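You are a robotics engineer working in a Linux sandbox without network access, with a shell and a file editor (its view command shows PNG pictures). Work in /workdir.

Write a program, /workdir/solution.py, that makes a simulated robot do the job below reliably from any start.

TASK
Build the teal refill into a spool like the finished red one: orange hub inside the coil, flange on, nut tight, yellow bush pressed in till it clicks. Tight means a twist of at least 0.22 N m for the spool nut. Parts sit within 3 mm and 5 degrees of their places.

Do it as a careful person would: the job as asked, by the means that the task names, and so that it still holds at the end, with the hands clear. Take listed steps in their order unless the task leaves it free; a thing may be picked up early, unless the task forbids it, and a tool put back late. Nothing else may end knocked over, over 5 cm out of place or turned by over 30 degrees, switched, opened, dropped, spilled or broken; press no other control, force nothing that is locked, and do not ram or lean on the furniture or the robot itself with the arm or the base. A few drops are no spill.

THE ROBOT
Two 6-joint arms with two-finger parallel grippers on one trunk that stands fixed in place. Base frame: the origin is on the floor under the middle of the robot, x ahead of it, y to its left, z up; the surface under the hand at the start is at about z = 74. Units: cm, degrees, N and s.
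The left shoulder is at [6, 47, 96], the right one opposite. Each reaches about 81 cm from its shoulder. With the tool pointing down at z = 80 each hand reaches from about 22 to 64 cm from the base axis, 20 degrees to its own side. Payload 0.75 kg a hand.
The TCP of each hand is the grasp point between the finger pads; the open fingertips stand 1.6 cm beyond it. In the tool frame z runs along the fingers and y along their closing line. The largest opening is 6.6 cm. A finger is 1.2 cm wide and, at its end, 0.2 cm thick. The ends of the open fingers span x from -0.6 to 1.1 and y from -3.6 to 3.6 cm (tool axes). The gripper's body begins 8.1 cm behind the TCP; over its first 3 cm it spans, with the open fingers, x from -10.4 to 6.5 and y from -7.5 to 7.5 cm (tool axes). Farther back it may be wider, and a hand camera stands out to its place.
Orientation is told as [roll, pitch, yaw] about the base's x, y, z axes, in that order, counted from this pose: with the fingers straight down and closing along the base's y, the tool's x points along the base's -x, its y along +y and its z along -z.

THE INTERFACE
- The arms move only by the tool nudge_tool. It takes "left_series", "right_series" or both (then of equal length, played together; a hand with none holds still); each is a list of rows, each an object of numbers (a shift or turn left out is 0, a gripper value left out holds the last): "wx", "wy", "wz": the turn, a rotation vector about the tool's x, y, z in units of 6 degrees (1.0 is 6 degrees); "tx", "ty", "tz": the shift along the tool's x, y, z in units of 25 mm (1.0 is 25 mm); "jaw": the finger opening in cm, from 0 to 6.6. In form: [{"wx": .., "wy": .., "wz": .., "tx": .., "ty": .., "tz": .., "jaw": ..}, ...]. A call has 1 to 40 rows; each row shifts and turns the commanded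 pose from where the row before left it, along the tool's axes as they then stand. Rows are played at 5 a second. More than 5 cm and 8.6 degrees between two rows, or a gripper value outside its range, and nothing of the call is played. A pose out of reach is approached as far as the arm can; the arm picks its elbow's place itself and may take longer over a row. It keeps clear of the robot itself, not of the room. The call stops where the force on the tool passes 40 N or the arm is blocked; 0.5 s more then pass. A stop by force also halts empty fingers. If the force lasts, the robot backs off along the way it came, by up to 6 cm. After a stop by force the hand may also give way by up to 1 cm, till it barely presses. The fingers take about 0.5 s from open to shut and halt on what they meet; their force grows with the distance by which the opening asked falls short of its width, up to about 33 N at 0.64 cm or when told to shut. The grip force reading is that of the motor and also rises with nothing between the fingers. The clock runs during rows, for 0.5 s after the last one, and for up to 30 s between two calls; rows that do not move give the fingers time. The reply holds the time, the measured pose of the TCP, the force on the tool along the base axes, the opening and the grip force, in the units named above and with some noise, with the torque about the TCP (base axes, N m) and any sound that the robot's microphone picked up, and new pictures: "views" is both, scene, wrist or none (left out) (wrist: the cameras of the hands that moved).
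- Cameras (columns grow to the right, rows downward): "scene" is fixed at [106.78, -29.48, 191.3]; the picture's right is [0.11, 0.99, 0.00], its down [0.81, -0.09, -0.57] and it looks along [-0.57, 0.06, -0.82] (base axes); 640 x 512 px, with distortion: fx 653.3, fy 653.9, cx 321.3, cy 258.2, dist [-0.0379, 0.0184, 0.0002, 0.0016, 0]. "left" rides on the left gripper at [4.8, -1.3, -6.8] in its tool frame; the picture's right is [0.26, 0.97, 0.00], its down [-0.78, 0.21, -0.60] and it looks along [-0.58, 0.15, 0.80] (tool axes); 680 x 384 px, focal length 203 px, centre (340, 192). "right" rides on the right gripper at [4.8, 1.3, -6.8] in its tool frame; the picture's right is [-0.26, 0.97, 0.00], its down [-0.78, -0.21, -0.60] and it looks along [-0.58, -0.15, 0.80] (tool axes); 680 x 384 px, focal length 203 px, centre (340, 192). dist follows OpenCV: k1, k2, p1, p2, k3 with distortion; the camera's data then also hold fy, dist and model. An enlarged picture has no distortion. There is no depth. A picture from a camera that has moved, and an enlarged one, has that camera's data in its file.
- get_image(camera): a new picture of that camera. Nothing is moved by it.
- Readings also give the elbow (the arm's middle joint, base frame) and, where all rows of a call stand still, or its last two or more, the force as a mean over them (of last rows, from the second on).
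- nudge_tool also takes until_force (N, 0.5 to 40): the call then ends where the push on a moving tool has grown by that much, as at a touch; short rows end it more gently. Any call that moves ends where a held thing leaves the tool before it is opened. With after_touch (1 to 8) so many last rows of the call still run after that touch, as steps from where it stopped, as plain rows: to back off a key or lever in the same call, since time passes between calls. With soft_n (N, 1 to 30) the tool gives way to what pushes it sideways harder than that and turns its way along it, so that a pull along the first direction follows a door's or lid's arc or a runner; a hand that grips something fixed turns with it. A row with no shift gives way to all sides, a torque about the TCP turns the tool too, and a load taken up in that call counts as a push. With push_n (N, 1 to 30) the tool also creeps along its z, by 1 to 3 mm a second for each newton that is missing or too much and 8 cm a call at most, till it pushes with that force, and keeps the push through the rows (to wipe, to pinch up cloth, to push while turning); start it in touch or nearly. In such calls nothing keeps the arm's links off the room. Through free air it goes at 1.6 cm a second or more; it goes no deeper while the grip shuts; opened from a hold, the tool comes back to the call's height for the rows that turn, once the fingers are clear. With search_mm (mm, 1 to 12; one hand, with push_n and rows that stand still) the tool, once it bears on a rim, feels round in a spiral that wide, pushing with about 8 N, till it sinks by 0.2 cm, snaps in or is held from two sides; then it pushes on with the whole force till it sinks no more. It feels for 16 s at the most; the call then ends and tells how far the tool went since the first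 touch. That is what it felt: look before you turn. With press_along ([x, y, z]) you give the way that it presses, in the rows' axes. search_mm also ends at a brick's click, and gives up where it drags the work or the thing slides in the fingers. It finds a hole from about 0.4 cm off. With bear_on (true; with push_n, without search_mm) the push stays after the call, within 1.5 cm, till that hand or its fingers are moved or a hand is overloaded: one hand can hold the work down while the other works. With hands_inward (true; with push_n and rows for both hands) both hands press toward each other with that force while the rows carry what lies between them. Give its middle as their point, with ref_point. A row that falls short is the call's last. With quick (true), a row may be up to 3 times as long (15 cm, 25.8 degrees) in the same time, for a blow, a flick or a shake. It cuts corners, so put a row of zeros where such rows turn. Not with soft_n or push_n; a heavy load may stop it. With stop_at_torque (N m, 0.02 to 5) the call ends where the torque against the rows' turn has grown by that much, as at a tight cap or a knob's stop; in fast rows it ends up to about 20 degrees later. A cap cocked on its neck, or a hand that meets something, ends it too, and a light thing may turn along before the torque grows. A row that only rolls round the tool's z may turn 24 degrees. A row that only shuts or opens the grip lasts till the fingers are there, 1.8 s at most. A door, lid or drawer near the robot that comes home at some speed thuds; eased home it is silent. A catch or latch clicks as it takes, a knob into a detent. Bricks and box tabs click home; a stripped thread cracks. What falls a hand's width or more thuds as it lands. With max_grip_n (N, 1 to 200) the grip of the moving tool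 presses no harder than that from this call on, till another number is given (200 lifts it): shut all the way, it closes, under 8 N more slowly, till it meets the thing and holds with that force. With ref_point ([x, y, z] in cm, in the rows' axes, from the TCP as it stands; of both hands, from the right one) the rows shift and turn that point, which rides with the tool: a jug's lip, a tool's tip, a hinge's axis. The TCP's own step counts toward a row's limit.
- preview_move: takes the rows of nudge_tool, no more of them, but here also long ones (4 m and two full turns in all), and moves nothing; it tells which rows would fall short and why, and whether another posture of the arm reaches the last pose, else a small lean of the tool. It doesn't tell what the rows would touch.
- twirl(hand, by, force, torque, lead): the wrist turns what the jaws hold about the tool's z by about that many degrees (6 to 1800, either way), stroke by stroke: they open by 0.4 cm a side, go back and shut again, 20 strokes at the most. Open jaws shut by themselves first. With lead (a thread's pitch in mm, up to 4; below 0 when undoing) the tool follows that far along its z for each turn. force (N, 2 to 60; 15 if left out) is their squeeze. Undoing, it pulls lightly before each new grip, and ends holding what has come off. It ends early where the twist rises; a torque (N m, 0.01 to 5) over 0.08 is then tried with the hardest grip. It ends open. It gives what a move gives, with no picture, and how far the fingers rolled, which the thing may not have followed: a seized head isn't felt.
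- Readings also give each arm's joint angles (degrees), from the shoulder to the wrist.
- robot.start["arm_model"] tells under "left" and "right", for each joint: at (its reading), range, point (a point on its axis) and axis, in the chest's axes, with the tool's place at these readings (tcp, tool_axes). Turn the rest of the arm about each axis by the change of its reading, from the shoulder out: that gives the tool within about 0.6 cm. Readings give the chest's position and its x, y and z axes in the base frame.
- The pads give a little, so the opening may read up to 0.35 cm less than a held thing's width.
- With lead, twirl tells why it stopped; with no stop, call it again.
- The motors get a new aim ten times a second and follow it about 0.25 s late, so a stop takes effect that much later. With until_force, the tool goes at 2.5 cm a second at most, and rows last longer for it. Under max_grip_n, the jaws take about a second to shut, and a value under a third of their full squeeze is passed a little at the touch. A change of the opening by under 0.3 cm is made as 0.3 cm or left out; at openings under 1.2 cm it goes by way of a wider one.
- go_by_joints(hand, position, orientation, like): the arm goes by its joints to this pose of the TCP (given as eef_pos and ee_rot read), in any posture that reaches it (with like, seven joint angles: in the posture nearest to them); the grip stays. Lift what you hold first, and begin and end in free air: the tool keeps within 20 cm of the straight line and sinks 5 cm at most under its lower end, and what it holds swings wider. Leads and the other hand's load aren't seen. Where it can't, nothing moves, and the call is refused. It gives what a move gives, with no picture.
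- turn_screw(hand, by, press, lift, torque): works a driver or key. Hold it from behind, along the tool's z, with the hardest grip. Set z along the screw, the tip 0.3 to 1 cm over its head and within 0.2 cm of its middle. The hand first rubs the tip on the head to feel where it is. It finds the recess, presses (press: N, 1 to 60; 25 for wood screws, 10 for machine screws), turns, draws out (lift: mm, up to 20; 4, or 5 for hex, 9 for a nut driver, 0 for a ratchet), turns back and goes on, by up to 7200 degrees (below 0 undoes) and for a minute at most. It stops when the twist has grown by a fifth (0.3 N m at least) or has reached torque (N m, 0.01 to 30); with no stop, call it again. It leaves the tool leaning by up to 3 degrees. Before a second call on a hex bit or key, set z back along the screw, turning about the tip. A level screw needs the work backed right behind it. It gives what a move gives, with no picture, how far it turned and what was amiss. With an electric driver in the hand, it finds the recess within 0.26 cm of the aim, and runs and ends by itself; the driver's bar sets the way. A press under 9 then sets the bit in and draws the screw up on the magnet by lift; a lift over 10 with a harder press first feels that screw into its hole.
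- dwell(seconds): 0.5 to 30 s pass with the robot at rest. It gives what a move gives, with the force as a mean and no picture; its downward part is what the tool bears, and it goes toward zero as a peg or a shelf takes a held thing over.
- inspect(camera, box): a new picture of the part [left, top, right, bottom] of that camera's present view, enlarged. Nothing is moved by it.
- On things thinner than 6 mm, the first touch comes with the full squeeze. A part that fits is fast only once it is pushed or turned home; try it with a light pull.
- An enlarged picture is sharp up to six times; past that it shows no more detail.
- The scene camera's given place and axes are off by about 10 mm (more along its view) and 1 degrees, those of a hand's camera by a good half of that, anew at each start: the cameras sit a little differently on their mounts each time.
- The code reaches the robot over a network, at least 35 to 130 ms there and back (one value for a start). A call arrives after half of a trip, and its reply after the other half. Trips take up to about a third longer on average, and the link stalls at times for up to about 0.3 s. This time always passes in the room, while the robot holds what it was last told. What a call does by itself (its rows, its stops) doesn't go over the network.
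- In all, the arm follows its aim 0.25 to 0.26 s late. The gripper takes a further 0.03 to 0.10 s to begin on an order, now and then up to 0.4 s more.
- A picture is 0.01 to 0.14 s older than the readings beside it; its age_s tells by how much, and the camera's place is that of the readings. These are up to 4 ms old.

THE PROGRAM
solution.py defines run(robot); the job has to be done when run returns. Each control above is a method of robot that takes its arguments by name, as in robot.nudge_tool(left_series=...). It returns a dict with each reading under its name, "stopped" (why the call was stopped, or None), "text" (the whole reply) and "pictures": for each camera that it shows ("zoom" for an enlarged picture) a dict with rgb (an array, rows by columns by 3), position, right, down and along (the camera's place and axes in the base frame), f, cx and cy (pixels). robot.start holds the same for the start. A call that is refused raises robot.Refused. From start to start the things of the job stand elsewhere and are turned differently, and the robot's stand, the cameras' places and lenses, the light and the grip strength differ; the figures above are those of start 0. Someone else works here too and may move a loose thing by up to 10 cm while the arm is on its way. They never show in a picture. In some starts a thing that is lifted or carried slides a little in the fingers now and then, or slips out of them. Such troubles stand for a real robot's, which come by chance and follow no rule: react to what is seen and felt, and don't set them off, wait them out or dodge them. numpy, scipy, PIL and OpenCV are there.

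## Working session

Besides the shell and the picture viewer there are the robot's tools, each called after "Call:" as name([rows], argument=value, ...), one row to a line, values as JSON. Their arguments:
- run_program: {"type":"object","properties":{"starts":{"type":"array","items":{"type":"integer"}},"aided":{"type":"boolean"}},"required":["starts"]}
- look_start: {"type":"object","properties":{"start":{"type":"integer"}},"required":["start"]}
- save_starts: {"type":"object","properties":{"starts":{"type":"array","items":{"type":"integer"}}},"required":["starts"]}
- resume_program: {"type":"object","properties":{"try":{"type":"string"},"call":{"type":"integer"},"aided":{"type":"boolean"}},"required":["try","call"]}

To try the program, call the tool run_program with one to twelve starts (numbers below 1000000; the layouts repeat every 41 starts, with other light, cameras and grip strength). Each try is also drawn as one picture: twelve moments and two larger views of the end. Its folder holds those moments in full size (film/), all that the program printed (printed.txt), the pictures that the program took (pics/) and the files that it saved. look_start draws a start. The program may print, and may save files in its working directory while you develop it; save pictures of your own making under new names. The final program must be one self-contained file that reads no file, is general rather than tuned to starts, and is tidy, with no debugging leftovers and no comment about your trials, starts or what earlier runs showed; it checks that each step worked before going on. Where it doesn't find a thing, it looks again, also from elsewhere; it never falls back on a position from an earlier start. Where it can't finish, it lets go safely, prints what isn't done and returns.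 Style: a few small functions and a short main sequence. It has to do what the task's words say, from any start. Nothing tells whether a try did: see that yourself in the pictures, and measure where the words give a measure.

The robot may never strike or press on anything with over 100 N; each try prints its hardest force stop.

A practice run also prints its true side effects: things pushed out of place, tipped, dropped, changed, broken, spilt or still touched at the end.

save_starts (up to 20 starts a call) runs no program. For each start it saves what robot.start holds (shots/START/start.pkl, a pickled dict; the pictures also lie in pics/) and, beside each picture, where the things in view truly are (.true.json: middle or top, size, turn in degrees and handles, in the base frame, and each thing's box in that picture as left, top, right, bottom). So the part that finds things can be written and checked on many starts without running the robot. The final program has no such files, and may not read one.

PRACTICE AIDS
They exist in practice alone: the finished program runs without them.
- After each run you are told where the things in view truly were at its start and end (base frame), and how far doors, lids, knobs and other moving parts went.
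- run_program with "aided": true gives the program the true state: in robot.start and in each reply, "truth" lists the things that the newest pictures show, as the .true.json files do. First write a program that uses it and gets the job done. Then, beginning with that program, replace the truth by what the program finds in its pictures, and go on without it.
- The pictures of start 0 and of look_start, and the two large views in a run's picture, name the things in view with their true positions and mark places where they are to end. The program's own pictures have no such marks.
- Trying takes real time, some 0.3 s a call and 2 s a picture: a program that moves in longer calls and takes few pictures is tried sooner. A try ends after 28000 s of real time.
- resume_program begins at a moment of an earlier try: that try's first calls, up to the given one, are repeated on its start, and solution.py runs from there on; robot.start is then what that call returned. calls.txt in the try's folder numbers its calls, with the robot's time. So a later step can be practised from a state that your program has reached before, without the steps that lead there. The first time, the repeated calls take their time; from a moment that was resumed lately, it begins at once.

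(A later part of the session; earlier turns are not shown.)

```bash
cd /workdir && cat dev/build.sh && wc -l src/* && cat src/f_grip.py
```

```text
#!/bin/bash
# build.sh "letters" extra files... -> solution.py
cd /workdir; L=$1; shift
cat src/[$L]_*.py "$@" > solution.py && python3 -m py_compile solution.py
   67 src/a_head.py
  262 src/b_vision.py
  174 src/c_arm.py
  234 src/d_world.py
   85 src/e_survey.py
  300 src/f_grip.py
  307 src/g_job.py
 1429 total


# ---------------------------------------------------------------- taking, carrying and setting down

# The fingertips' height above the part's underside, the opening to come with, the opening read when holding.
GRIPS = {"half": (6.4, 4.5, 2.0), "coil": (2.75, 4.8, 3.5), "hub": (1.0, 6.6, 5.1), "flange": (0.65, 6.6, 4.9),
         "nut": (0.35, 6.4, 4.45), "bush": (1.05, 4.5, 2.29)}
TIP = np.array([0.33, 0, 1.6])
WAIST = np.array([0, 0, 1.4])  # in the widest section of both the hub and the bush
COIL_WALL, COIL_ROLL = 4.45, 5
CARRY_Z = TABLE_Z + 9.6


def bearing(arm, place):
    return np.degrees(np.arctan2(place[1] - arm.shoulder[1], place[0] - arm.shoulder[0]))


def distance_from(arm, pose):
    return norm((pose[:3, 3] - arm.shoulder)[:2])


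def tool_rotation(yaw, lean=0, roll=0):
    return Rotation.from_euler("xyz", [roll, -lean, yaw], degrees=True).as_matrix() @ TOOL_DOWN


def toppled(pose):
    return pose[2, 2] < 0.75


def heading(arm, pose):
    """How far the top of a lying part points out of the arm's plane; 0 for one that stands on an end."""
    if abs(pose[2, 2]) > 0.8:
        return 0.0
    return wrap(np.degrees(np.arctan2(pose[1, 2], pose[0, 2])) - bearing(arm, pose[:3, 3]), 360)


def foot(name, pose):
    """The middle of a part's underside; if it is toppled, the point under its waist."""
    if not toppled(pose):
        return pose[:3, 3]
    lowest = min(z * pose[2, 2] - r * norm(pose[:2, 2]) for r, z in SHAPES[name].rings)
    return np.r_[apply(pose, WAIST)[:2], pose[2, 3] + lowest]


def level(world, name):
    return foot(name, world.pose(name))[2]


def within_reach(arm, pose):
    while arm.stretch(pose) > WRIST_REACH:
        pose = make_pose(0.2 * unit(arm.shoulder - apply(pose, WRIST)) * [1, 1, 0.1]) @ pose
    return pose


def lift(arm, height, speed=2.0):
    arm.move(within_reach(arm, raised(arm.pose, height)), speed)


def park(arm):
    """Takes the hand up and back, out of the other hand's way, with its camera facing the table."""
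    place = np.array([30, 0.72 * arm.shoulder[1], 98])
    goal = make_pose(place, tool_rotation(bearing(arm, place), 18))
    if arm.pose[2, 3] < 88:
        lift(arm, 90 - arm.pose[2, 3])
    forearm_roll, wrist_pitch = np.degrees(arm.joints[3:5])
    if abs(forearm_roll) > 85 or wrist_pitch < 8:
        arm.unwind(goal)
    if abs(arm.roll) > 100:
        arm.roll_to(0)
    if norm(arm.pose[:3, 3] - place) > 3:
        arm.move(goal, 3)


def grip_pose(arm, name, pose, twist, lean, wall):
    """The tool's pose on a part. The coil is held by its left or right wall, with the inner finger flat on it."""
    place = foot(name, pose)
    rotation = tool_rotation(bearing(arm, place) + twist, lean, wall * COIL_ROLL)
    corner = 0.5 * abs(np.sin(np.radians(lean)))
    if toppled(pose):
        tip = apply(pose, WAIST) + 0.6 * rotation[:, 2]
        tip[2] = max(tip[2], place[2] + 0.25 + corner)
        return make_pose(tip - rotation @ TIP, rotation)
    tip = (GRIPS[name][0] + corner) * UP - wall * COIL_WALL * unit(rotation[:, 1] * [1, 1, 0])
    return make_pose(place, turn(swing(UP, pose[:3, 2]))) @ make_pose(tip - rotation @ TIP, rotation)


def clearance(world, name, points):
    """How far the points stay from the other parts."""
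    least = 9.0
    for other in world.parts():
        local = apply(inv(world.pose(other)), points)
        for _, radius, _, top in SHAPES[other].tubes if other != name else ():
            least = min(least, np.maximum(norm(local[:, :2], axis=1) - radius, local[:, 2] - top).min())
    return least


def plan_grip(world, arm, name, goal, hover=3, easy=False):
    """The most upright grip that reaches the part, its goal and the hover above that, and keeps the hand clear
    and the wrist bent. None if there is no such grip, or no easy one where that is asked for."""
    pose, options = world.pose(name), []
    twists, across = np.arange(-90, 91, 15.0), wrap(heading(arm, pose), 180)
    leans = range(-32 * toppled(pose), 25 if easy else 45, 4)
    if name == "nut":
        lobe = np.degrees(np.arctan2(pose[1, 0], pose[0, 0])) - bearing(arm, pose[:3, 3])
        twists = lobe % 45 + np.arange(-90, 90, 45)
    elif across:
        twists = [across, wrap(across + 90, 180)] if name == "bush" else [across]
    for grip in itertools.product(twists, leans, (-1, 1) if name == "coil" else (0,)):
        start, end = (grip_pose(arm, name, at, *grip) for at in (pose, make_pose(goal)))
        stretch = max(map(arm.stretch, (start, raised(start, 3), end, raised(end, hover))))
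        bend = min(arm.bend(start), arm.bend(end))
        if stretch < WRIST_REACH and (bend > 20 or not easy):
            room = min(clearance(world, name, apply(start, hand_points(GRIPS[name][1]))),
                       clearance(world, name, apply(end, HAND_BODY)))
            strain = 5 * max(stretch - 56, 0) + 3 * max(26 - bend, 0) + 25 * max(1.2 - room, 0)
            options.append((abs(grip[1]) + 0.15 * abs(grip[0] - across) + strain, grip))
    return min(options)[1] if options else None


def pick(world, arm, name, grip):
    """Comes down on a part in steps, looking at it from each, shuts the fingers on it and lifts it."""
    def goal(height):
        twist, lean, wall = grip
        lean = min(lean, 28) if height > 3 else lean
        return within_reach(arm, raised(grip_pose(arm, name, world.pose(name), twist, lean, wall), height))

    require(grip, f"the {name} is out of reach")
    arm.jaw(GRIPS[name][1])
    world.may_have_slid(name, 0.7)
    for height in max(CARRY_Z + 2 - level(world, name) - GRIPS[name][0], 5), 3:
        arm.move(goal(height), 2.5)
        require(world.look(arm.side, name), f"the {name} is not where it was")
    arm.settle(goal(3), TIP, 0.12, 0.3, 1.5)
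    arm.move(goal(0), 1)
    require(world.look(arm.side, name), f"the {name} is not between the fingers")
    arm.settle(goal(0), TIP, 0.08, 0.1, 1.5)
    arm.jaw(0)
    require(abs(arm.gap - GRIPS[name][2]) < 0.6, f"the fingers did not shut on the {name}")
    world.hand_over(name, arm.side, 0.2, 3)
    lift(arm, 3, 1.2)
    world.loosen(arm.side, np.radians([0.05, 0.2, 0.2, 0.4, 0.4, 0.1]))
    check_hold(world, arm, name)
    lift(arm, max(CARRY_Z - level(world, name), 0.5))
    check_hold(world, arm, name)


def check_hold(world, arm, name):
    """Sees how the part lies in the fingers now."""
    require(arm.gap > GRIPS[name][2] / 2, f"the {name} slipped out of the fingers")
    for shift, tilt in (0.12, 2.5), (0.6, 8):
        world.unsettle(name, apply(inv(world.local[name]), TIP), shift, tilt)
        if world.look(arm.side, name):
            return
    raise Trouble(f"the {name} is not seen in the fingers")


def holding_at(world, arm, name, place):
    """The tool's pose that holds the part at a place, turned along with the arm, and upright unless it is toppled."""
    part = world.pose(name)
    rotation = turn(np.radians(bearing(arm, place) - bearing(arm, foot(name, part))) * UP)
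    if not toppled(part):
        rotation = turn(swing(rotation @ part[:3, 2], UP)) @ rotation
    return within_reach(arm, make_pose(place, rotation) @ make_pose(-foot(name, part)) @ arm.pose)


def bring(world, arm, name, place, speed=2.0):
    arm.move(holding_at(world, arm, name, place), speed)
    check_hold(world, arm, name)


def release(world, arm, name, parent):
    """Opens the fingers a little and takes them up along the part."""
    world.hand_over(name, parent, 0.25, 2.5)
    arm.jaw(min(arm.gap + (0.6 if name == "coil" else 1.4), 6.6))
    lift(arm, 2.5, 1)
    lift(arm, max(CARRY_Z + 3 - arm.pose[2, 3], 1))


def room_around(world, name, bare):
    """For each cell, how far it is from the end of the bare area and from the other parts."""
    room = cv2.distanceTransform(bare.astype(np.uint8), cv2.DIST_L2, 5) * CELL
    for other in world.parts():
        if name not in world.chain(other):
            keep_off = SHAPES[other].radius + 1.5 * (other == "half")
            room = np.minimum(room, norm(GRID - world.pose(other)[:2, 3], axis=2) - keep_off)
    return room


def cheapest(cost, name):
    require(np.isfinite(cost.min()), f"there is no room to set the {name} down")
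    return np.r_[GRID.reshape(-1, 2)[cost.argmin()], TABLE_Z]


def free_spot(world, name, arm=None, farthest=53):
    """A bare place on the table: the nearest one about so far from the arm, or else one that both arms reach."""
    survey, radius = world.survey("scene"), SHAPES[name].radius
    reach = {side: norm(GRID - world.arms[side].shoulder[:2], axis=2) for side in SIDES}
    away = norm(GRID - world.pose(name)[:2, 3], axis=2)
    room = room_around(world, name, survey.bare | (away < radius + 2) & survey.table & (name in ("half", "coil")))
    if arm:
        cost = away + np.maximum(9 * (reach[arm.side] - farthest), 2 * (farthest - reach[arm.side]))
    else:
        cost = np.maximum(reach["left"], reach["right"] + 3) + 0.2 * reach["left"]
    return cheapest(np.where(room > radius + (0.7 if name in ("half", "coil") else 2.5), cost, np.inf), name)


def turning_spot(world, name, arm):
    """A place with room beside it for a hand that leans far over, and that side (90: to the arm's left)."""
    survey, out = world.survey("scene"), GRID - arm.shoulder[:2]
    usable = (room_around(world, name, survey.bare) > 5) & (np.abs(norm(out, axis=2) - 44) < 6)
    room, costs = room_around(world, name, survey.bare | ~survey.table), {}
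    for side in -90, 90:
        line = GRID + np.reshape([0, 8, 15], (3, 1, 1, 1)) * unit(out) @ turn(np.radians(side) * UP)[:2, :2].T
        cells = np.clip((line - GRID[0, 0]) / CELL, 0, np.array(room.shape) - 1).astype(int)
        lacking = np.maximum(10 - room[cells[..., 0], cells[..., 1]].min(0), 0)
        costs[side] = np.where(usable, 20 * lacking + norm(GRID - world.pose(name)[:2, 3], axis=2), np.inf)
    side = min(costs, key=lambda side: costs[side].min())
    return cheapest(costs[side], name), side


def sink(world, arm, name, place):
    """Lowers the part to a place in small steps, so that it presses but lightly on what may hold it up."""
    held_up = 0
    while held_up < 0.35 and level(world, name) > place[2] + 0.12:
        aim = holding_at(world, arm, name, np.r_[place[:2], max(level(world, name) - 0.4, place[2])])
        arm.move(aim, free=False)
        held_up = max(held_up + arm.pose[2, 3] - aim[2, 3] - 0.08, 0)


def set_down(world, arm, name, spot):
    """Lets the part go once it bears lightly on the table."""
    sink(world, arm, name, spot + 0.3 * UP)
    for force in 2, 5, 8:
        arm.press(force)
        if level(world, name) < TABLE_Z + 0.4:
            break
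    arm.press(1, 3)
    release(world, arm, name, None)


def hold_over(arm, spot, twist=0, lean=0):
    arm.move(make_pose([*spot[:2], CARRY_Z + 4], tool_rotation(bearing(arm, spot) + twist, lean)))


def move_to_spot(world, arm, name, grip, spot, posture=None):
    """Takes a part to a spot on the table; on the way the hand may take another posture (twist, lean)."""
    pick(world, arm, name, grip)
    if posture:
        hold_over(arm, spot)
        hold_over(arm, spot, *posture)
    bring(world, arm, name, np.r_[spot[:2], CARRY_Z])
    bring(world, arm, name, spot + 1.6 * UP)
    set_down(world, arm, name, spot)
    if posture:
        hold_over(arm, spot)
    require(world.look(arm.side, name), f"the {name} did not stay where it was set down")


def next_turn(world, arm, name, spot, side):
    """The grip and the posture for one move of a toppled part: onto the spot with its top to the free side,
    or from there a quarter turn toward upright, with the hand leaning to that side both times."""
    pose = world.pose(name)
    tilt, top = angle(pose[:3, 2], UP), heading(arm, pose)
    askew = side - top if top else 0
    if norm((pose[:3, 3] - spot)[:2]) > 4 or abs(askew) > 15:
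        grip = plan_grip(world, arm, name, spot)
        return grip, grip and (np.clip(wrap(grip[0] + askew, 360), -110, 110), grip[1])
    if not top:
        return (-side, 51, 0), (side, -39)
    tip = tilt - 90 * (tilt > 105)
    return (top, 6 - tip / 2, 0), (-side, 6 + tip / 2)


def stand_up(world, name):
    for arm in world.arms["right"], world.arms["left"]:
        spot, side = turning_spot(world, name, arm)
        if plan_grip(world, arm, name, spot):
            break
    for _ in range(6):
        grip, posture = next_turn(world, arm, name, spot, side)
        move_to_spot(world, arm, name, grip, spot, posture)
        if not toppled(world.pose(name)):
            return park(arm)
    raise Trouble(f"the {name} does not stand up")


def clear_hands(world):
    """Puts down on the table what the hands still hold, opens them and takes them away."""
    for arm in world.arms.values():
        for name in world.parts():
            if world.parent[name] == arm.side and arm.gap > GRIPS[name][2] / 2:
                lift(arm, max(CARRY_Z - level(world, name), 0.5), 1)
                spot = free_spot(world, name, arm, distance_from(arm, world.pose(name)))
                for height in CARRY_Z, TABLE_Z + 1.6:
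                    arm.move(holding_at(world, arm, name, np.r_[spot[:2], height]))
                set_down(world, arm, name, spot)
            elif world.parent[name] == arm.side:
                world.hand_over(name, None, 1, 1)
        arm.jaw(min(arm.gap + 1.4, 6.6))
        park(arm)
```

```bash
cd /workdir && cat src/g_job.py
```

```text
# ---------------------------------------------------------------- the job

# Heights of a part's underside on the spool: just before it meets a close fit, where it is let go, where it then rests.
STACK = {"coil": (1.7, 0.45, 0.45), "hub": (7.9, 3.25, 1.05), "flange": (6.0, 4.05, 4.05),
         "nut": (7.9, 6.4, 6.4), "bush": (7.9, 6.75, 6.75)}
NUT_SEAT, BUSH_SEAT = 5.75, 6.6
PITCH = 0.2
TIGHT = 0.3  # N m at the wrist's motor: the nut's 0.22 and the joint's own friction
SURE = 0.4  # by so much in all the noisy readings have to pass that


def over_spool(world, height):
    return world.pose("half")[:3, 3] + height * UP


def on_spool(world, name):
    """How far a part is off the spool's axis, how high it is and how much it tilts."""
    pose = inv(world.pose("half")) @ world.pose(name)
    return norm(pose[:2, 3]), pose[2, 3], angle(pose[:3, 2], UP)


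def widest_on_spool(world):
    return next((name for name in ("flange", "coil") if name in world.mounted), "half")


def see_spool(world, camera):
    return any([world.look(camera, name) for name in dict.fromkeys([widest_on_spool(world), "half"])])


def spool_was_touched(world):
    """The spool may have slid on the table, and the loose parts on it within their play."""
    world.may_have_slid("half", 0.3)
    if world.mounted:
        world.may_have_slid(widest_on_spool(world), 0.1)


def search(world, name):
    """Looks for a part all over the table: with the scene camera, then from above with each hand's camera."""
    find = world.find if name == widest_on_spool(world) else world.find_fallen
    if find(name, "scene", world.survey("scene")):
        return
    for side, y in ("right", -50), ("right", -20), ("left", 15):
        arm, place = world.arms[side], np.array([36, y, 100])
        arm.move(within_reach(arm, make_pose(place, tool_rotation(bearing(arm, place) / 2, 18))), 3)
        found = find(name, side, world.survey(side))
        park(arm)
        if found:
            return
    raise Trouble(f"the {name} cannot be found")


def get_ready(world):
    for arm in world.arms.values():
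        arm.jaw(6.6)
        park(arm)
    survey = world.survey("scene")
    for name in SHAPES:
        world.find(name, "scene", survey)
    for side in SIDES:
        world.calibrate(side)
    if "half" not in world.local:
        search(world, "half")


def fetch(world, arm, name):
    """Takes a part with the right hand; one that lies too far away is first handed on by the left."""
    def plan(easy=False):
        return plan_grip(world, arm, name, over_spool(world, STACK[name][1]), 9.6 - STACK[name][1], easy)

    if toppled(world.pose(name)):
        stand_up(world, name)
    if not plan(easy=True):
        park(arm)
        left, spot = world.arms["left"], free_spot(world, name)
        grip = plan_grip(world, left, name, spot)
        if grip:
            move_to_spot(world, left, name, grip, spot)
            park(left)
    pick(world, arm, name, plan())


def carry_to_spool(world, arm, name):
    """Stops beside the spindle, where the hand's camera sees it past the part, then goes over it."""
    side = 1 if world.local[name][1, 3] > 1 else -1
    for side in side, side, -side:
        above = over_spool(world, 9.6)
        aside = holding_at(world, arm, name, above)[:3, :2] @ [2, side * max(SHAPES[name].radius + 2.7, arm.gap + 2.5)]
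        bring(world, arm, name, above + aside * [1, 1, 0])
        if see_spool(world, arm.side):
            return bring(world, arm, name, over_spool(world, 9.6), 1.5)
        park(arm)
        search(world, widest_on_spool(world))
    raise Trouble("the spool is not seen")


def got_down(world, arm, name):
    """Looks at the part and the spool after they have met. Tells whether the part is where it can be let go."""
    world.may_have_slid("half", 0.3)
    check_hold(world, arm, name)
    return on_spool(world, name)[1] < STACK[name][1] + 0.35


def lower(world, arm, name):
    """Lines the part up just above its fit and lowers it. A flat part that catches is moved round in a spiral;
    the coil and the hub would tip in the fingers. Tells whether it went on."""
    gate, rest, _ = STACK[name]
    bring(world, arm, name, over_spool(world, gate + 0.7), 1)
    see_spool(world, arm.side)
    sink(world, arm, name, over_spool(world, gate))
    arm.settle(holding_at(world, arm, name, over_spool(world, gate)), world.local[name][:3, 3], upward=0.2)
    sink(world, arm, name, over_spool(world, rest))
    arm.relax()
    if got_down(world, arm, name):
        return True
    if name not in ("coil", "hub"):
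        arm.press(5, search_mm=4)
        arm.press(1)
    return got_down(world, arm, name)


def sits_on_spool(world, name, height):
    off, z, tilt = on_spool(world, name)
    return off < 0.35 and z < height + 0.22 and tilt < 3.5


def confirm(world, arm, name, height):
    """Checks that a part that was let go sits on the spool's axis, no higher than that."""
    spool_was_touched(world)
    see_spool(world, arm.side)
    require(world.look(arm.side, name), f"the {name} is not seen on the spool")
    require(sits_on_spool(world, name, height), f"the {name} does not sit right")
    spin = np.arctan2(*(inv(world.pose("half")) @ world.pose(name))[1::-1, 0])
    play = 0.12 if name in ("coil", "flange") else 0.04
    world.put(name, "half", make_pose(min(on_spool(world, name)[1], height) * UP, turn(spin * UP)),
              (play, play, 0.06), (0.3, 0.3, 0))


def draw_half_near(world, name):
    """Brings the spool half to where the right hand can stand upright over it."""
    arm = world.arms["right"]
    if distance_from(arm, world.pose(name)) > 54.5:
        spot = free_spot(world, name, arm)
        move_to_spot(world, arm, name, plan_grip(world, arm, name, spot), spot)


def put_on(world, name):
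    arm = world.arms["right"]
    if name not in world.local:
        search(world, name)
    if on_spool(world, name)[0] < 2.5:
        hover_over_spool(world, arm, 6.6)
        world.look(arm.side, name)
    if not sits_on_spool(world, name, STACK[name][2]):
        fetch(world, arm, name)
        arm.heard_click = False
        for tried in itertools.count(1):
            carry_to_spool(world, arm, name)
            if lower(world, arm, name):
                break
            lift(arm, 9.6 - on_spool(world, name)[1], 1)
            world.may_have_slid("half", 0.4)
            require(tried < 5, f"the {name} does not go on")
        release(world, arm, name, "half")
        world.local[name][2, 3] -= STACK[name][1] - STACK[name][2]
        world.loosen(name, [0, 0, 0.2 * (STACK[name][1] - STACK[name][2]), 0, 0, 0])
    confirm(world, arm, name, STACK[name][2])
    world.mounted.append(name)


def upright_over_spool(world, height, yaw, point=TIP * UP):
    """The upright tool's pose with a point of it on the spool's axis at that height."""
    return make_pose(over_spool(world, height) - tool_rotation(yaw) @ point, tool_rotation(yaw))


def hover_over_spool(world, arm, opening):
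    """Brings the empty hand over the spindle and looks at the spool from there."""
    arm.jaw(opening)
    for height in 13, 10.3:
        yaw = bearing(arm, over_spool(world, 0))
        arm.move(within_reach(arm, upright_over_spool(world, height, yaw)))
        require(see_spool(world, arm.side), "the spool is not where it was")


def regrip_nut(world, arm):
    """Rolls the open hand back as far as it goes and shuts it on two opposite lobes of the nut."""
    def goal():
        yaw, lobe = (np.degrees(np.arctan2(pose[1, 0], pose[0, 0])) for pose in (arm.pose, world.pose("nut")))
        return upright_over_spool(world, on_spool(world, "nut")[1] + 0.95, yaw + 180 + wrap(lobe - yaw, 45))

    arm.roll_to(-148)
    spool_was_touched(world)
    require(see_spool(world, arm.side) and world.look(arm.side, "nut"), "the nut is not seen on the spindle")
    arm.move(goal(), 1)
    arm.settle(goal(), TIP * UP, 0.07, 0.12, 1.0)
    arm.jaw(0)
    require(abs(arm.gap - GRIPS["nut"][2]) < 0.3, "the fingers did not shut on the nut")


def run_nut_down(world, arm, home):
    """One long stroke. Pressing makes the spool wander with the hand, so it is first steered back home.
    Tells whether the nut has met the flange."""
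    before, start = arm.pose[:3, 3], arm.roll
    arm.roll_to(165, (home - over_spool(world, 0)) * [1, 1, 0], push_n=12)
    world.local["half"][:2, 3] += (arm.pose[:3, 3] - before)[:2]
    height = world.local["nut"][2, 3] - PITCH * (arm.roll - start) / 360
    world.local["nut"][2, 3] = max(height, NUT_SEAT)
    world.loosen("nut", [0, 0, 0.08, 0, 0, 0])
    return height < NUT_SEAT + (0.08 if arm.twist > 0.22 else -0.12)


def twist_home(arm):
    """Turns in small steps, pressing the spool ever harder on the table so that it takes the twist. Ends before
    the fingers, which slide under that push, reach the flange. Tells by how much in all the twists passed TIGHT."""
    floor, surplus = arm.pose[2, 3] - 0.62, 0.0
    for step in range(11):
        arm.roll_to(arm.roll + (4 if step else 12), push_n=min(14 + 2 * step, 22))
        if arm.pose[2, 3] < floor:
            break
        surplus += max(arm.twist - TIGHT, 0)
        if surplus > SURE:
            break
    return surplus


def tighten(world, name):
    arm = world.arms["right"]
    hover_over_spool(world, arm, 6.4)
    home, seated, surpluses = over_spool(world, 0), False, []
    for _ in range(12):
        regrip_nut(world, arm)
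        if seated:
            surpluses.append(twist_home(arm))
        seated = surpluses[-1] > 0 if seated else run_nut_down(world, arm, home)
        arm.ease_off(6.4)
        if sum(surpluses) > SURE:
            lift(arm, 3)
            arm.roll_to(0)
            world.may_have_slid("half", 0.5)
            return confirm(world, arm, name, NUT_SEAT)
    raise Trouble("the nut does not get tight")


def press_in(world, name):
    """Presses on the bush's head with the fingertips, harder each time, till it clicks."""
    arm = world.arms["right"]
    hover_over_spool(world, arm, 4.5)
    goal = upright_over_spool(world, 9.0, bearing(arm, over_spool(world, 0)), TIP)
    arm.jaw(1.3)
    arm.move(goal, 1)
    arm.settle(goal, TIP, 0.08, 0.15, 1.5)
    for push in 12, 20, 25, 28:
        arm.play([{}] * 8, push_n=push)
        if arm.heard_click:
            break
    arm.ease_off(1.3)
    lift(arm, 2)
    arm.jaw(4.5)
    world.may_have_slid("half", 0.6)
    require(arm.heard_click, "the bush did not click")
    confirm(world, arm, name, BUSH_SEAT)


def recover(world, name, recalibrate):
    """After a mishap: frees the hands and looks for the part and the spool anew."""
    clear_hands(world)
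    for side in SIDES if recalibrate else ():
        world.arms[side].jaw(6.6)
        world.calibrate(side)
    if name in STACK and name not in world.mounted:
        world.local.pop(name, None)
        search(world, name)
    spool_was_touched(world)
    if not see_spool(world, "scene"):
        search(world, widest_on_spool(world))


def attempt(world, step, name, tries=8):
    for tried in range(1, tries + 1):
        try:
            if tried > 1:
                recover(world, name, tried % 3 == 1)
            return step(world, name)
        except (Trouble, world.robot.Refused):
            if tried == tries:
                raise


STEPS = [(draw_half_near, "half", "spool half within reach"), (put_on, "coil", "coil on the spool half"),
         (put_on, "hub", "hub inside the coil"), (put_on, "flange", "flange on"), (put_on, "nut", "nut on the spindle"),
         (tighten, "nut", "nut tight"), (put_on, "bush", "bush in the spindle"), (press_in, "bush", "bush clicked home")]


def run(robot):
    world, to_do = World(robot), list(STEPS)
    try:
        get_ready(world)
        while to_do:
            attempt(world, *to_do[0][:2])
            to_do.pop(0)
    except (Trouble, robot.Refused) as trouble:
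        print(f"Stopped: {trouble}. Not done: {', '.join(what for _, _, what in to_do)}.")
    try:
        clear_hands(world)
    except (Trouble, robot.Refused) as trouble:
        print(f"The hands are not clear: {trouble}.")
```

```bash
cd /workdir && cat src/a_head.py src/c_arm.py src/d_world.py
```

```text
"""Builds the teal refill into a spool: coil, hub, flange, nut and bush go onto the spool half in that order.

Lengths are in cm. A pose is a 4 x 4 matrix; a part's frame has its origin in the middle of its underside.
"""
import itertools
import re

import cv2
import numpy as np
from numpy.linalg import inv, norm
from scipy.spatial.distance import cdist
from scipy.spatial.transform import Rotation

UP = np.array([0.0, 0.0, 1.0])
TOOL_DOWN = np.diag([-1.0, 1.0, -1.0])
TABLE_Z = 74.0


class Trouble(Exception):
    """A step that could not be done."""


def require(condition, what):
    if not condition:
        raise Trouble(what)


def make_pose(position=(0, 0, 0), rotation=np.eye(3)):
    pose = np.eye(4)
    pose[:3, :3], pose[:3, 3] = rotation, position
    return pose


def turn(rotvec):
    return Rotation.from_rotvec(rotvec).as_matrix()


def apply(pose, points):
    return np.asarray(points, float) @ pose[:3, :3].T + pose[:3, 3]


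def unit(v):
    return v / (norm(v, axis=-1, keepdims=True) + 1e-12)


def swing(a, b):
    """The smallest rotation vector that takes direction a to direction b."""
    axis = np.cross(unit(a), unit(b))
    return unit(axis) * np.arctan2(norm(axis), unit(a) @ unit(b))


def angle(a, b):
    return np.degrees(norm(swing(a, b)))


def wrap(degrees, period):
    return (degrees + period / 2) % period - period / 2


def difference(goal, pose):
    """The shift and the rotation vector that take pose to goal."""
    return np.r_[goal[:3, 3] - pose[:3, 3], Rotation.from_matrix(goal[:3, :3] @ pose[:3, :3].T).as_rotvec()]


def raised(pose, height):
    return make_pose(height * UP) @ pose


# ---------------------------------------------------------------- arms

JOINTS = [0, 1, 3, 4, 5, 6]
FRICTION_LAG = np.radians([0.1, 0.85, 0.36, 0.05, 0.12, 0.1])
STEP_SCATTER = np.radians([0.04, 0.04, 0.04, 0.2, 0.2, 0.2])
WRIST = np.array([0, 0, -20])
ARM_LENGTH, WRIST_REACH = 60.6, 58.3


class Arm:
    """One arm. Its poses are the true ones: the readings with the estimated joint offsets.

    A joint moves only once its command leads it by the lag that its friction causes.
    """

    def __init__(self, robot, side):
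        self.robot, self.side = robot, side
        model, chest = robot.start["arm_model"][side], np.array(robot.start["chest position"])
        self.at, self.limits = np.radians(model["at"])[JOINTS], np.radians(model["range"])[JOINTS]
        self.points, self.axes = np.array(model["point"])[JOINTS] + chest, unit(np.array(model["axis"])[JOINTS])
        self.home = make_pose(model["tcp"] + chest, Rotation.from_matrix(np.transpose(model["tool_axes"])).as_matrix())
        self.shoulder = self.points[1]
        self.offsets, self.lead = np.zeros(6), np.zeros(6)
        self.joints, self.travelled, self.heard_click = self.at, 0.0, False
        self.read(robot.start)

    def forward(self, joints):
        """The tool's pose and Jacobian."""
        chain, points, axes = np.eye(4), [], []
        for point, axis, rotation in zip(self.points, self.axes, turn(self.axes * (joints - self.at)[:, None])):
            points.append(apply(chain, point))
            axes.append(chain[:3, :3] @ axis)
            chain = chain @ make_pose(point - rotation @ point, rotation)
        pose = chain @ self.home
        return pose, np.c_[np.cross(axes, pose[:3, 3] - np.array(points)), axes].T

    def inverse(self, goal, joints):
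        """The joint angles for a pose, or for the nearest one that the arm reaches."""
        scale = np.repeat([1.0, 20.0], 3)
        for _ in range(40):
            pose, jacobian = self.forward(joints)
            jacobian, miss = scale[:, None] * jacobian, scale * difference(goal, pose)
            if norm(miss) < 1e-3:
                break
            step = np.linalg.solve(jacobian.T @ jacobian + 0.3 * np.eye(6), jacobian.T @ miss)
            joints = np.clip(joints + step / max(1, np.abs(step).max() / 0.3), *self.limits.T)
        return joints

    def read(self, reply):
        self.reply = reply
        rotation = Rotation.from_euler("xyz", reply[self.side + "_ee_rot"], degrees=True).as_matrix() @ TOOL_DOWN
        before = self.joints
        self.joints = self.inverse(make_pose(reply[self.side + "_eef_pos"], rotation),
                                   np.radians(reply[self.side + "_joint angles"])[JOINTS])
        self.travelled += np.abs(self.joints - before).sum()
        self.gap = reply[self.side + "_finger_gap"]
        self.twist = -rotation[:, 2] @ reply[self.side + "_ft_torque"]

    @property
    def pose(self):
        return self.forward(self.joints + self.offsets)[0]

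    @property
    def roll(self):
        return np.degrees(self.joints[5])

    def stretch(self, pose):
        """How far the wrist is from the shoulder at this pose of the tool."""
        return norm(apply(pose, WRIST) - self.shoulder)

    def bend(self, pose):
        """Roughly how many degrees the wrist is from lying straight, where the forearm would spin round."""
        out = apply(pose, WRIST) - self.shoulder
        across = unit(np.cross(UP, out))
        under_forearm = turn((np.arccos(min(norm(out) / ARM_LENGTH, 1)) + np.pi / 2) * across) @ unit(out)
        return np.degrees(under_forearm @ pose[:3, 2] + 0.5 * abs(across @ pose[:3, 2]))

    def lag(self, joints):
        """The joints' lags in that posture: the shoulder's grows with the reach."""
        return FRICTION_LAG * [1, norm((self.forward(joints)[0][:3, 3] - self.shoulder)[:2]) / 51, 1, 1, 1, 1]

    def play(self, rows, **options):
        """Plays rows and tells whether they ran to their end."""
        for first in range(0, len(rows), 40):
            self.read(self.robot.nudge_tool(**{self.side + "_series": rows[first:first + 40]}, **options))
            self.heard_click |= bool(re.search("heard.*(snap|click)", self.reply["text"]))
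            if self.reply["stopped"] or "hand out of reach" in self.reply["text"]:
                self.lead = np.zeros(6)
                require(options, f"the {self.side} hand fell short: {self.reply['stopped'] or 'out of reach'}")
                return False
        return True

    def jaw(self, opening):
        self.play([{"jaw": float(opening)}, {}, {}])

    def roll_to(self, degrees, shift=np.zeros(3), **options):
        """Turns the tool about its own axis till the last joint is at that angle, after a shift."""
        way = degrees - self.roll
        count = int(abs(way) / 23.5) + 1
        first = [row(make_pose(self.pose[:3, :3].T @ shift))] * bool(shift.any())
        self.play(first + [{"wz": float(way / count / 6)}] * count + [{}] * 3, **options)

    def press(self, force, rows=6, **options):
        """Pushes straight down with that force. The push stays in the command."""
        self.play([{}] * rows, push_n=force, press_along=(-self.pose[2, :3]).tolist(), **options)
        self.lead = np.zeros(6)

    def ease_off(self, opening):
        """Takes back a push, which would make the freed hand drop, and opens the fingers."""
        self.press(1)
        self.play([{"jaw": opening}, {"tz": -0.2}, {}])

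    def relax(self):
        """Sets the command where the arm is, so that it no longer leans on what it has touched."""
        self.play([row(inv(self.forward(self.joints + self.lead)[0]) @ self.forward(self.joints)[0]), {}])
        self.lead = np.zeros(6)

    def step(self, change, speed=2.0, free=True, **options):
        """Turns the joints by so much, with the tool on a straight line, making up for their friction.
        Unless the move is through free air, what it falls short by stays in the command."""
        before, way = self.joints, np.sign(change) * (np.abs(change) > 2e-4)
        lag = self.lag(before + change)
        lead = np.where(way, way * np.maximum(way * self.lead, lag), self.lead)
        start, taut, end = (self.forward(before + ahead)[0] for ahead in (self.lead, lead, lead + change))
        motion = difference(end, taut)
        count = int(np.ceil(max(norm(motion[:3]) / speed, np.degrees(norm(motion[3:])) / 5.2, 0.1)))
        shares = np.arange(1, count + 1) / count
        if count > 3:
            shares = (1 - np.cos(np.pi * shares)) / 2
        line = [make_pose(taut[:3, 3] + s * motion[:3], turn(s * motion[3:]) @ taut[:3, :3]) for s in shares]
        course = way * [self.inverse(pose, before + lead + s * change) for pose, s in zip(line, shares)]
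        path = [start, taut] + line
        if self.play([row(inv(a) @ b) for a, b in zip(path, path[1:])] + [{}], **options):
            moved, turned_back = self.joints - before, course.max(0) - course[-1]
            slid = free & (way * moved > np.radians(0.12))
            self.lead = np.where(slid, way * np.maximum(lag - turned_back, -lag), lead + change - moved)

    def move(self, goal, speed=2.0, **options):
        self.step(self.inverse(goal, self.joints + self.offsets) - self.offsets - self.joints, speed, **options)

    def unwind(self, goal):
        """Goes to a pose joint by joint, ending with the elbow up and the forearm untwisted."""
        orientation = Rotation.from_matrix(goal[:3, :3] @ TOOL_DOWN).as_euler("xyz", degrees=True)
        self.read(self.robot.go_by_joints(hand=self.side, position=goal[:3, 3].tolist(), orientation=orientation.tolist(),
                                          like=[0, 0, 0, 90, 0, 90, 0]))
        self.lead = np.zeros(6)

    def settle(self, goal, point, sideways=0.05, upward=0.15, tilt=1.0):
        """Trims the pose till a point (in the tool's frame) is where the goal has it, moving few joints."""
        weights = 1 / np.r_[sideways, sideways, upward, np.radians([tilt, tilt, 4])]
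        for tried in range(8):
            pose, jacobian = self.forward(self.joints + self.offsets)
            jacobian[:3] += np.cross(jacobian[3:].T, pose[:3, :3] @ point).T
            jacobian = weights[:, None] * jacobian
            miss = weights * difference(goal @ make_pose(point), pose @ make_pose(point))
            if norm(miss) < 1.4 + 0.25 * tried:
                break
            self.step(min((self.trim(jacobian, miss, mask) for mask in range(1, 64)), key=lambda t: t[0])[1])

    def trim(self, jacobian, miss, mask):
        """The cost and the joint changes of a correction by the joints in the bit mask."""
        used = np.array([bool(mask >> k & 1) for k in range(6)])
        change = np.zeros(6)
        change[used] = np.linalg.lstsq(jacobian[:, used], miss, rcond=None)[0]
        doubt = used * (STEP_SCATTER + 0.15 * np.maximum(FRICTION_LAG - np.sign(change) * self.lead, 0))
        return norm(miss - jacobian @ change) ** 2 + norm(jacobian * doubt) ** 2, change


def row(motion):
    """A row of nudge_tool for a motion in the tool's frame."""
    values = np.r_[motion[:3, 3] / 2.5, Rotation.from_matrix(motion[:3, :3]).as_rotvec(degrees=True) / 6]
    return dict(zip(("tx", "ty", "tz", "wx", "wy", "wz"), values.tolist()))


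# ---------------------------------------------------------------- where everything is

SIDES = ("left", "right")
HAND_BODY = np.array([[x, y, -8.1] for x in np.linspace(-10.4, 6.5, 9) for y in np.linspace(-7.5, 7.5, 8)]
                     + [[x, y, -6.5] for x in (4, 6.5) for y in (-2, 0, 2)])


def stances(tilts):
    """The ways in which a part may lie with its axis at these tilts."""
    return [Rotation.from_euler("yz", [tilt, yaw], degrees=True).as_matrix() for tilt in tilts
            for yaw in range(0, 360, 12 if tilt > 45 else 45) if tilt % 180 or not yaw]


STANCES = {name: stances((0, 60, 75, 90, 105, 120, 180) if name in ("hub", "bush") else (0, 14, 28)) for name in SHAPES}


def edge_points(name, pose, eye):
    return apply(pose, SHAPES[name].outline(apply(inv(pose), eye))[0])


def hand_points(gap):
    """Points all over the fingers and the front of the gripper's body, in the tool's frame."""
    return np.vstack([Fingers(gap).corners(sign, length) for sign in (-1, 1) for length in (2, 3.5, 5, 6.5)] + [HAND_BODY])


class World:
    """A Kalman filter over the arms' joint offsets, the cameras' mounts and the parts' poses.

    Each thing rides on a parent: a hand, the spool half or (None) the table.
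    """

    def __init__(self, robot):
        self.robot = robot
        self.arms = {side: Arm(robot, side) for side in SIDES}
        names = [*SIDES, *(camera + " camera" for camera in (*SIDES, "scene")), *SHAPES]
        self.block = {name: slice(6 * k, 6 * k + 6) for k, name in enumerate(names)}
        self.covariance = np.zeros((6 * len(names),) * 2)
        self.parent, self.local, self.mounted = {}, {}, []
        self.mount = {side: inv(arm.pose) @ Picture.pose_of(robot.start["pictures"][side]) for side, arm in self.arms.items()}
        self.put("scene camera", None, Picture.pose_of(robot.start["pictures"]["scene"]), (1, 1, 1.5), (1, 1, 1))

    def set_doubt(self, name, sigma):
        self.covariance[self.block[name]] = self.covariance[:, self.block[name]] = 0
        self.loosen(name, sigma)

    def loosen(self, name, sigma):
        self.covariance[self.block[name], self.block[name]] += np.diag(np.square(sigma))

    def unsettle(self, name, point, shift, tilt):
        """The thing may have shifted on its parent, and tilted about a point (in its own frame)."""
        lever = np.eye(6)
        lever[:3, 3:] = np.cross(np.eye(3), point)
        self.covariance[self.block[name], self.block[name]] += (
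            lever @ np.diag(np.r_[[shift] * 3, np.radians([tilt, tilt, 0])] ** 2) @ lever.T)

    def may_have_slid(self, name, shift):
        self.loosen(name, [shift, shift, 0, 0, 0, 0])

    def put(self, name, parent, local, shift, degrees):
        """Sets a thing's pose on its parent anew, with how far it may be off."""
        self.parent[name], self.local[name] = parent, local
        self.set_doubt(name, np.r_[shift, np.radians(degrees)])

    def hand_over(self, name, parent, shift, tilt):
        """From now on the thing rides on another parent."""
        self.put(name, parent, inv(self.pose(parent)) @ self.pose(name), [shift] * 3, (tilt, tilt, 0))

    def pose(self, name, error=None):
        if name is None:
            return np.eye(4)
        own = np.zeros(6) if error is None else error[self.block[name]]
        if name in SIDES:
            arm = self.arms[name]
            return arm.forward(arm.joints + arm.offsets + own)[0]
        return self.pose(self.parent[name], error) @ self.local[name] @ make_pose(own[:3], turn(own[3:]))

    def parts(self):
        return [name for name in SHAPES if name in self.local]

    def chain(self, name):
        return [] if name is None else [name] + self.chain(self.parent.get(name))

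    def sensitivity(self, viewer, name):
        """How the thing's pose, as seen from the viewer, changes with each unknown."""
        here, pose = self.pose(viewer), self.pose(name)
        slopes = np.zeros((6, len(self.covariance)))
        for link in set(self.chain(viewer) + self.chain(name)):
            for k in range(self.block[link].start, self.block[link].stop):
                error = 1e-5 * (np.arange(len(self.covariance)) == k)
                seen = here @ inv(self.pose(viewer, error)) @ self.pose(name, error)
                slopes[:, k] = np.r_[seen[:3, 3] - pose[:3, 3], swing(pose[:3, 2], seen[:3, 2])] / 1e-5
        return slopes

    def doubt(self, viewer, name):
        """The covariance of the thing's pose as seen from the viewer."""
        for side, arm in self.arms.items():
            self.loosen(side, np.radians([0.04, 0.08, 0.08, 0.15, 0.15, 0.15]) * np.sqrt(arm.travelled))
            arm.travelled = 0.0
        slopes = self.sensitivity(viewer, name)
        return slopes @ self.covariance @ slopes.T

    def update(self, camera, name, fit):
        """Takes in a sighting, unless it is at odds with all that is known."""
        viewer, pose = camera + " camera", self.pose(name)
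        sight = fit.pose[:3, 3] - self.pose(viewer)[:3, 3]
        noise = fit.covariance + np.diag(np.r_[[0.015] * 3, np.radians([0.15] * 3)] ** 2)
        noise[:3, :3] += np.outer(sight, sight) * 0.003 ** 2
        miss = np.r_[fit.pose[:3, 3] - pose[:3, 3], swing(pose[:3, 2], fit.pose[:3, 2])]
        spread = self.doubt(viewer, name) + noise
        if miss @ np.linalg.solve(spread, miss) > 60:
            return False
        gain = self.covariance @ self.sensitivity(viewer, name).T @ inv(spread)
        self.covariance -= gain @ spread @ gain.T
        error = gain @ miss
        for side, arm in self.arms.items():
            arm.offsets = arm.offsets + error[self.block[side]]
        for thing in self.local:
            own = error[self.block[thing]]
            self.local[thing] = self.local[thing] @ make_pose(own[:3], turn(own[3:]))
        if name == "nut":
            lobe = self.pose(name)[:3, :3].T @ fit.pose[:3, 0]
            self.local[name] = self.local[name] @ make_pose(rotation=turn(np.arctan2(lobe[1], lobe[0]) * UP))
        return True

    def picture(self, camera, around=None, margin=0.0):
        """A new picture, enlarged round the given points if there are any; None if they are out of view."""
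        if around is None:
            data = self.robot.get_image(camera=camera)["pictures"][camera]
        else:
            box = self.box(camera, around, margin)
            if box is None:
                return None
            data = self.robot.inspect(camera=camera, box=box)["pictures"]["zoom"]
        if camera in SIDES:
            arm = self.arms[camera]
            arm.joints = arm.inverse(Picture.pose_of(data) @ inv(self.mount[camera]), arm.joints)
        return Picture(data, self.pose(camera + " camera"))

    def box(self, camera, points, margin):
        whole = Picture(self.robot.start["pictures"][camera], self.pose(camera + " camera"))
        pixels = whole.project(points)
        pixels = pixels[whole.shows(pixels, 0)]
        if len(pixels) < 10:
            return None
        pad = margin * whole.f / norm(points.mean(0) - whole.eye) + 3
        share = np.clip(((np.ptp(pixels, axis=0) + 2 * pad) / whole.size).max(), 1 / 7, 1)
        half = share * whole.size / 2
        middle = np.clip((pixels.min(0) + pixels.max(0)) / 2, half, whole.size - half)
        return np.round(np.r_[middle - half, middle + half]).astype(int).tolist()

    def close_up(self, camera, name, pose, margin):
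        """An enlarged picture of a part at that pose, with the fingers masked; None if it is out of view."""
        picture = self.picture(camera, edge_points(name, pose, self.pose(camera + " camera")[:3, 3]), margin)
        for arm in self.arms.values() if picture else ():
            if norm(arm.pose[:3, 3] - pose[:3, 3]) < 60 and angle(arm.pose[:3, 3] - picture.eye, picture.pose[:3, 2]) < 40:
                for sign in (-1, 1):
                    picture.cover(apply(arm.pose, Fingers(arm.gap).corners(sign, 6.5)))
        return picture

    def others(self, name):
        return [(SHAPES[other], self.pose(other)) for other in self.parts() if other != name]

    def look(self, camera, name, reach=None, share=0.0, bore=0.0):
        """Looks for a part where it is expected and takes in what is seen. Tells whether it was there."""
        doubt = self.doubt(camera + " camera", name)
        sight = unit((self.pose(name) - self.pose(camera + " camera"))[:3, 3])
        along = sight @ doubt[:3, :3] @ sight
        depth = 2 * reach if reach else 0.2 + 2.5 * np.sqrt(along)
        reach = reach or 0.25 + 2.5 * np.sqrt(max(np.trace(doubt[:3, :3]) - along, 0))
        picture = self.close_up(camera, name, self.pose(name), reach)
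        if picture is None:
            return False
        tilt = 1 + 2 * np.degrees(np.sqrt(np.trace(doubt[3:, 3:])))
        fit = locate(picture, SHAPES[name], self.pose(name), reach, depth, tilt, self.others(name))
        return fit.good and fit.share >= share and fit.bore >= bore and self.update(camera, name, fit)

    def survey(self, camera):
        picture = self.picture(camera)
        for arm in self.arms.values():
            if arm.side != camera:
                picture.cover(apply(arm.pose, np.vstack([hand_points(arm.gap), HAND_BODY - 14 * UP])))
        return Survey(picture)

    def find(self, name, camera, survey):
        """Tries the places that have the part's colour, till an enlarged picture shows it standing there.
        A part that sits on the spool half is found together with it."""
        loose = "half" if name in self.mounted else name
        level = TABLE_Z + MARKS[name][0] + (self.local[name][2, 3] if loose != name else 0)
        on_tray, before = SHAPES[loose].radius < 3, self.local.get(loose)
        for place in survey.places(name, level):
            pixel = survey.picture.project(np.r_[place, level])
            place = Picture(self.robot.start["pictures"][camera], self.pose(camera + " camera")).on_level(pixel, level)
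            self.put(loose, None, make_pose([*place[:2], TABLE_Z + 0.3 * on_tray]),
                     (8, 8, 0.1 + 0.2 * on_tray), (0.2, 0.2, 0))
            if self.look(camera, name, 1.8, 0.62, 0.45 * (loose == name)):
                return True
        if before is None:
            del self.local[loose]
        else:
            self.put(loose, None, before, (1, 1, 0.1), (0.2, 0.2, 0))
        return False

    def find_fallen(self, name, camera, survey):
        """Like find, for a part that may lie any way up, or on top of the others."""
        shape, level, eye = SHAPES[name], TABLE_Z + MARKS[name][0], survey.picture.eye
        for place in survey.places(name, level, 3):
            point = np.r_[place, level]
            while any(other.hides(apply(inv(pose), [point - UP]), apply(inv(pose), eye))[0] for other, pose in self.others(name)):
                point += unit(eye - point)
            poses = [make_pose(point, rotation) @ make_pose(-0.7 * shape.height * UP) for rotation in STANCES[name]]
            picture = self.close_up(camera, name, poses[0], 2.5)
            fits = [locate(picture, shape, pose, 2.2, 6, 20, self.others(name)) for pose in poses if picture]
            fit = max(fits, key=lambda fit: fit.share * fit.count, default=Fit(None))
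            if fit.count > 70 and fit.share > 0.68 and picture.shows(picture.project(edge_points(name, fit.pose, eye))).mean() > 0.8:
                self.put(name, None, fit.pose, (8, 8, 8), (30, 30, 0))
                return self.update(camera, name, fit)
        return False

    def calibrate(self, side):
        """Starts an arm's calibration anew: its camera is found on its mount from how it sees the fingers,
        and tied to the scene camera by parts that both see while nothing moves."""
        arm, fingers = self.arms[side], Fingers(self.arms[side].gap)
        arm.offsets, arm.travelled = np.zeros(6), 0.0
        self.set_doubt(side, np.radians([0.6, 1.3, 1.3, 1.5, 2.5, 2.5]))
        self.put(side + " camera", side, self.mount[side], (0.5, 0.5, 0.8), (0.6, 0.6, 0.6))
        picture = self.picture(side, apply(arm.pose, fingers.outline(None)[0]), 1.2)
        fit = locate(picture, fingers, arm.pose, 1.6, 2.0, 1.0)
        if fit.share > 0.6:
            self.update(side, side, fit)
        large = [name for name in self.parts() if SHAPES[name].radius > 2.5]
        for name in sorted(large, key=lambda name: norm((self.pose(name) - arm.pose)[:3, 3]))[:3]:
            if self.look("scene", name, share=0.62):
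                self.look(side, name, share=0.62)
```

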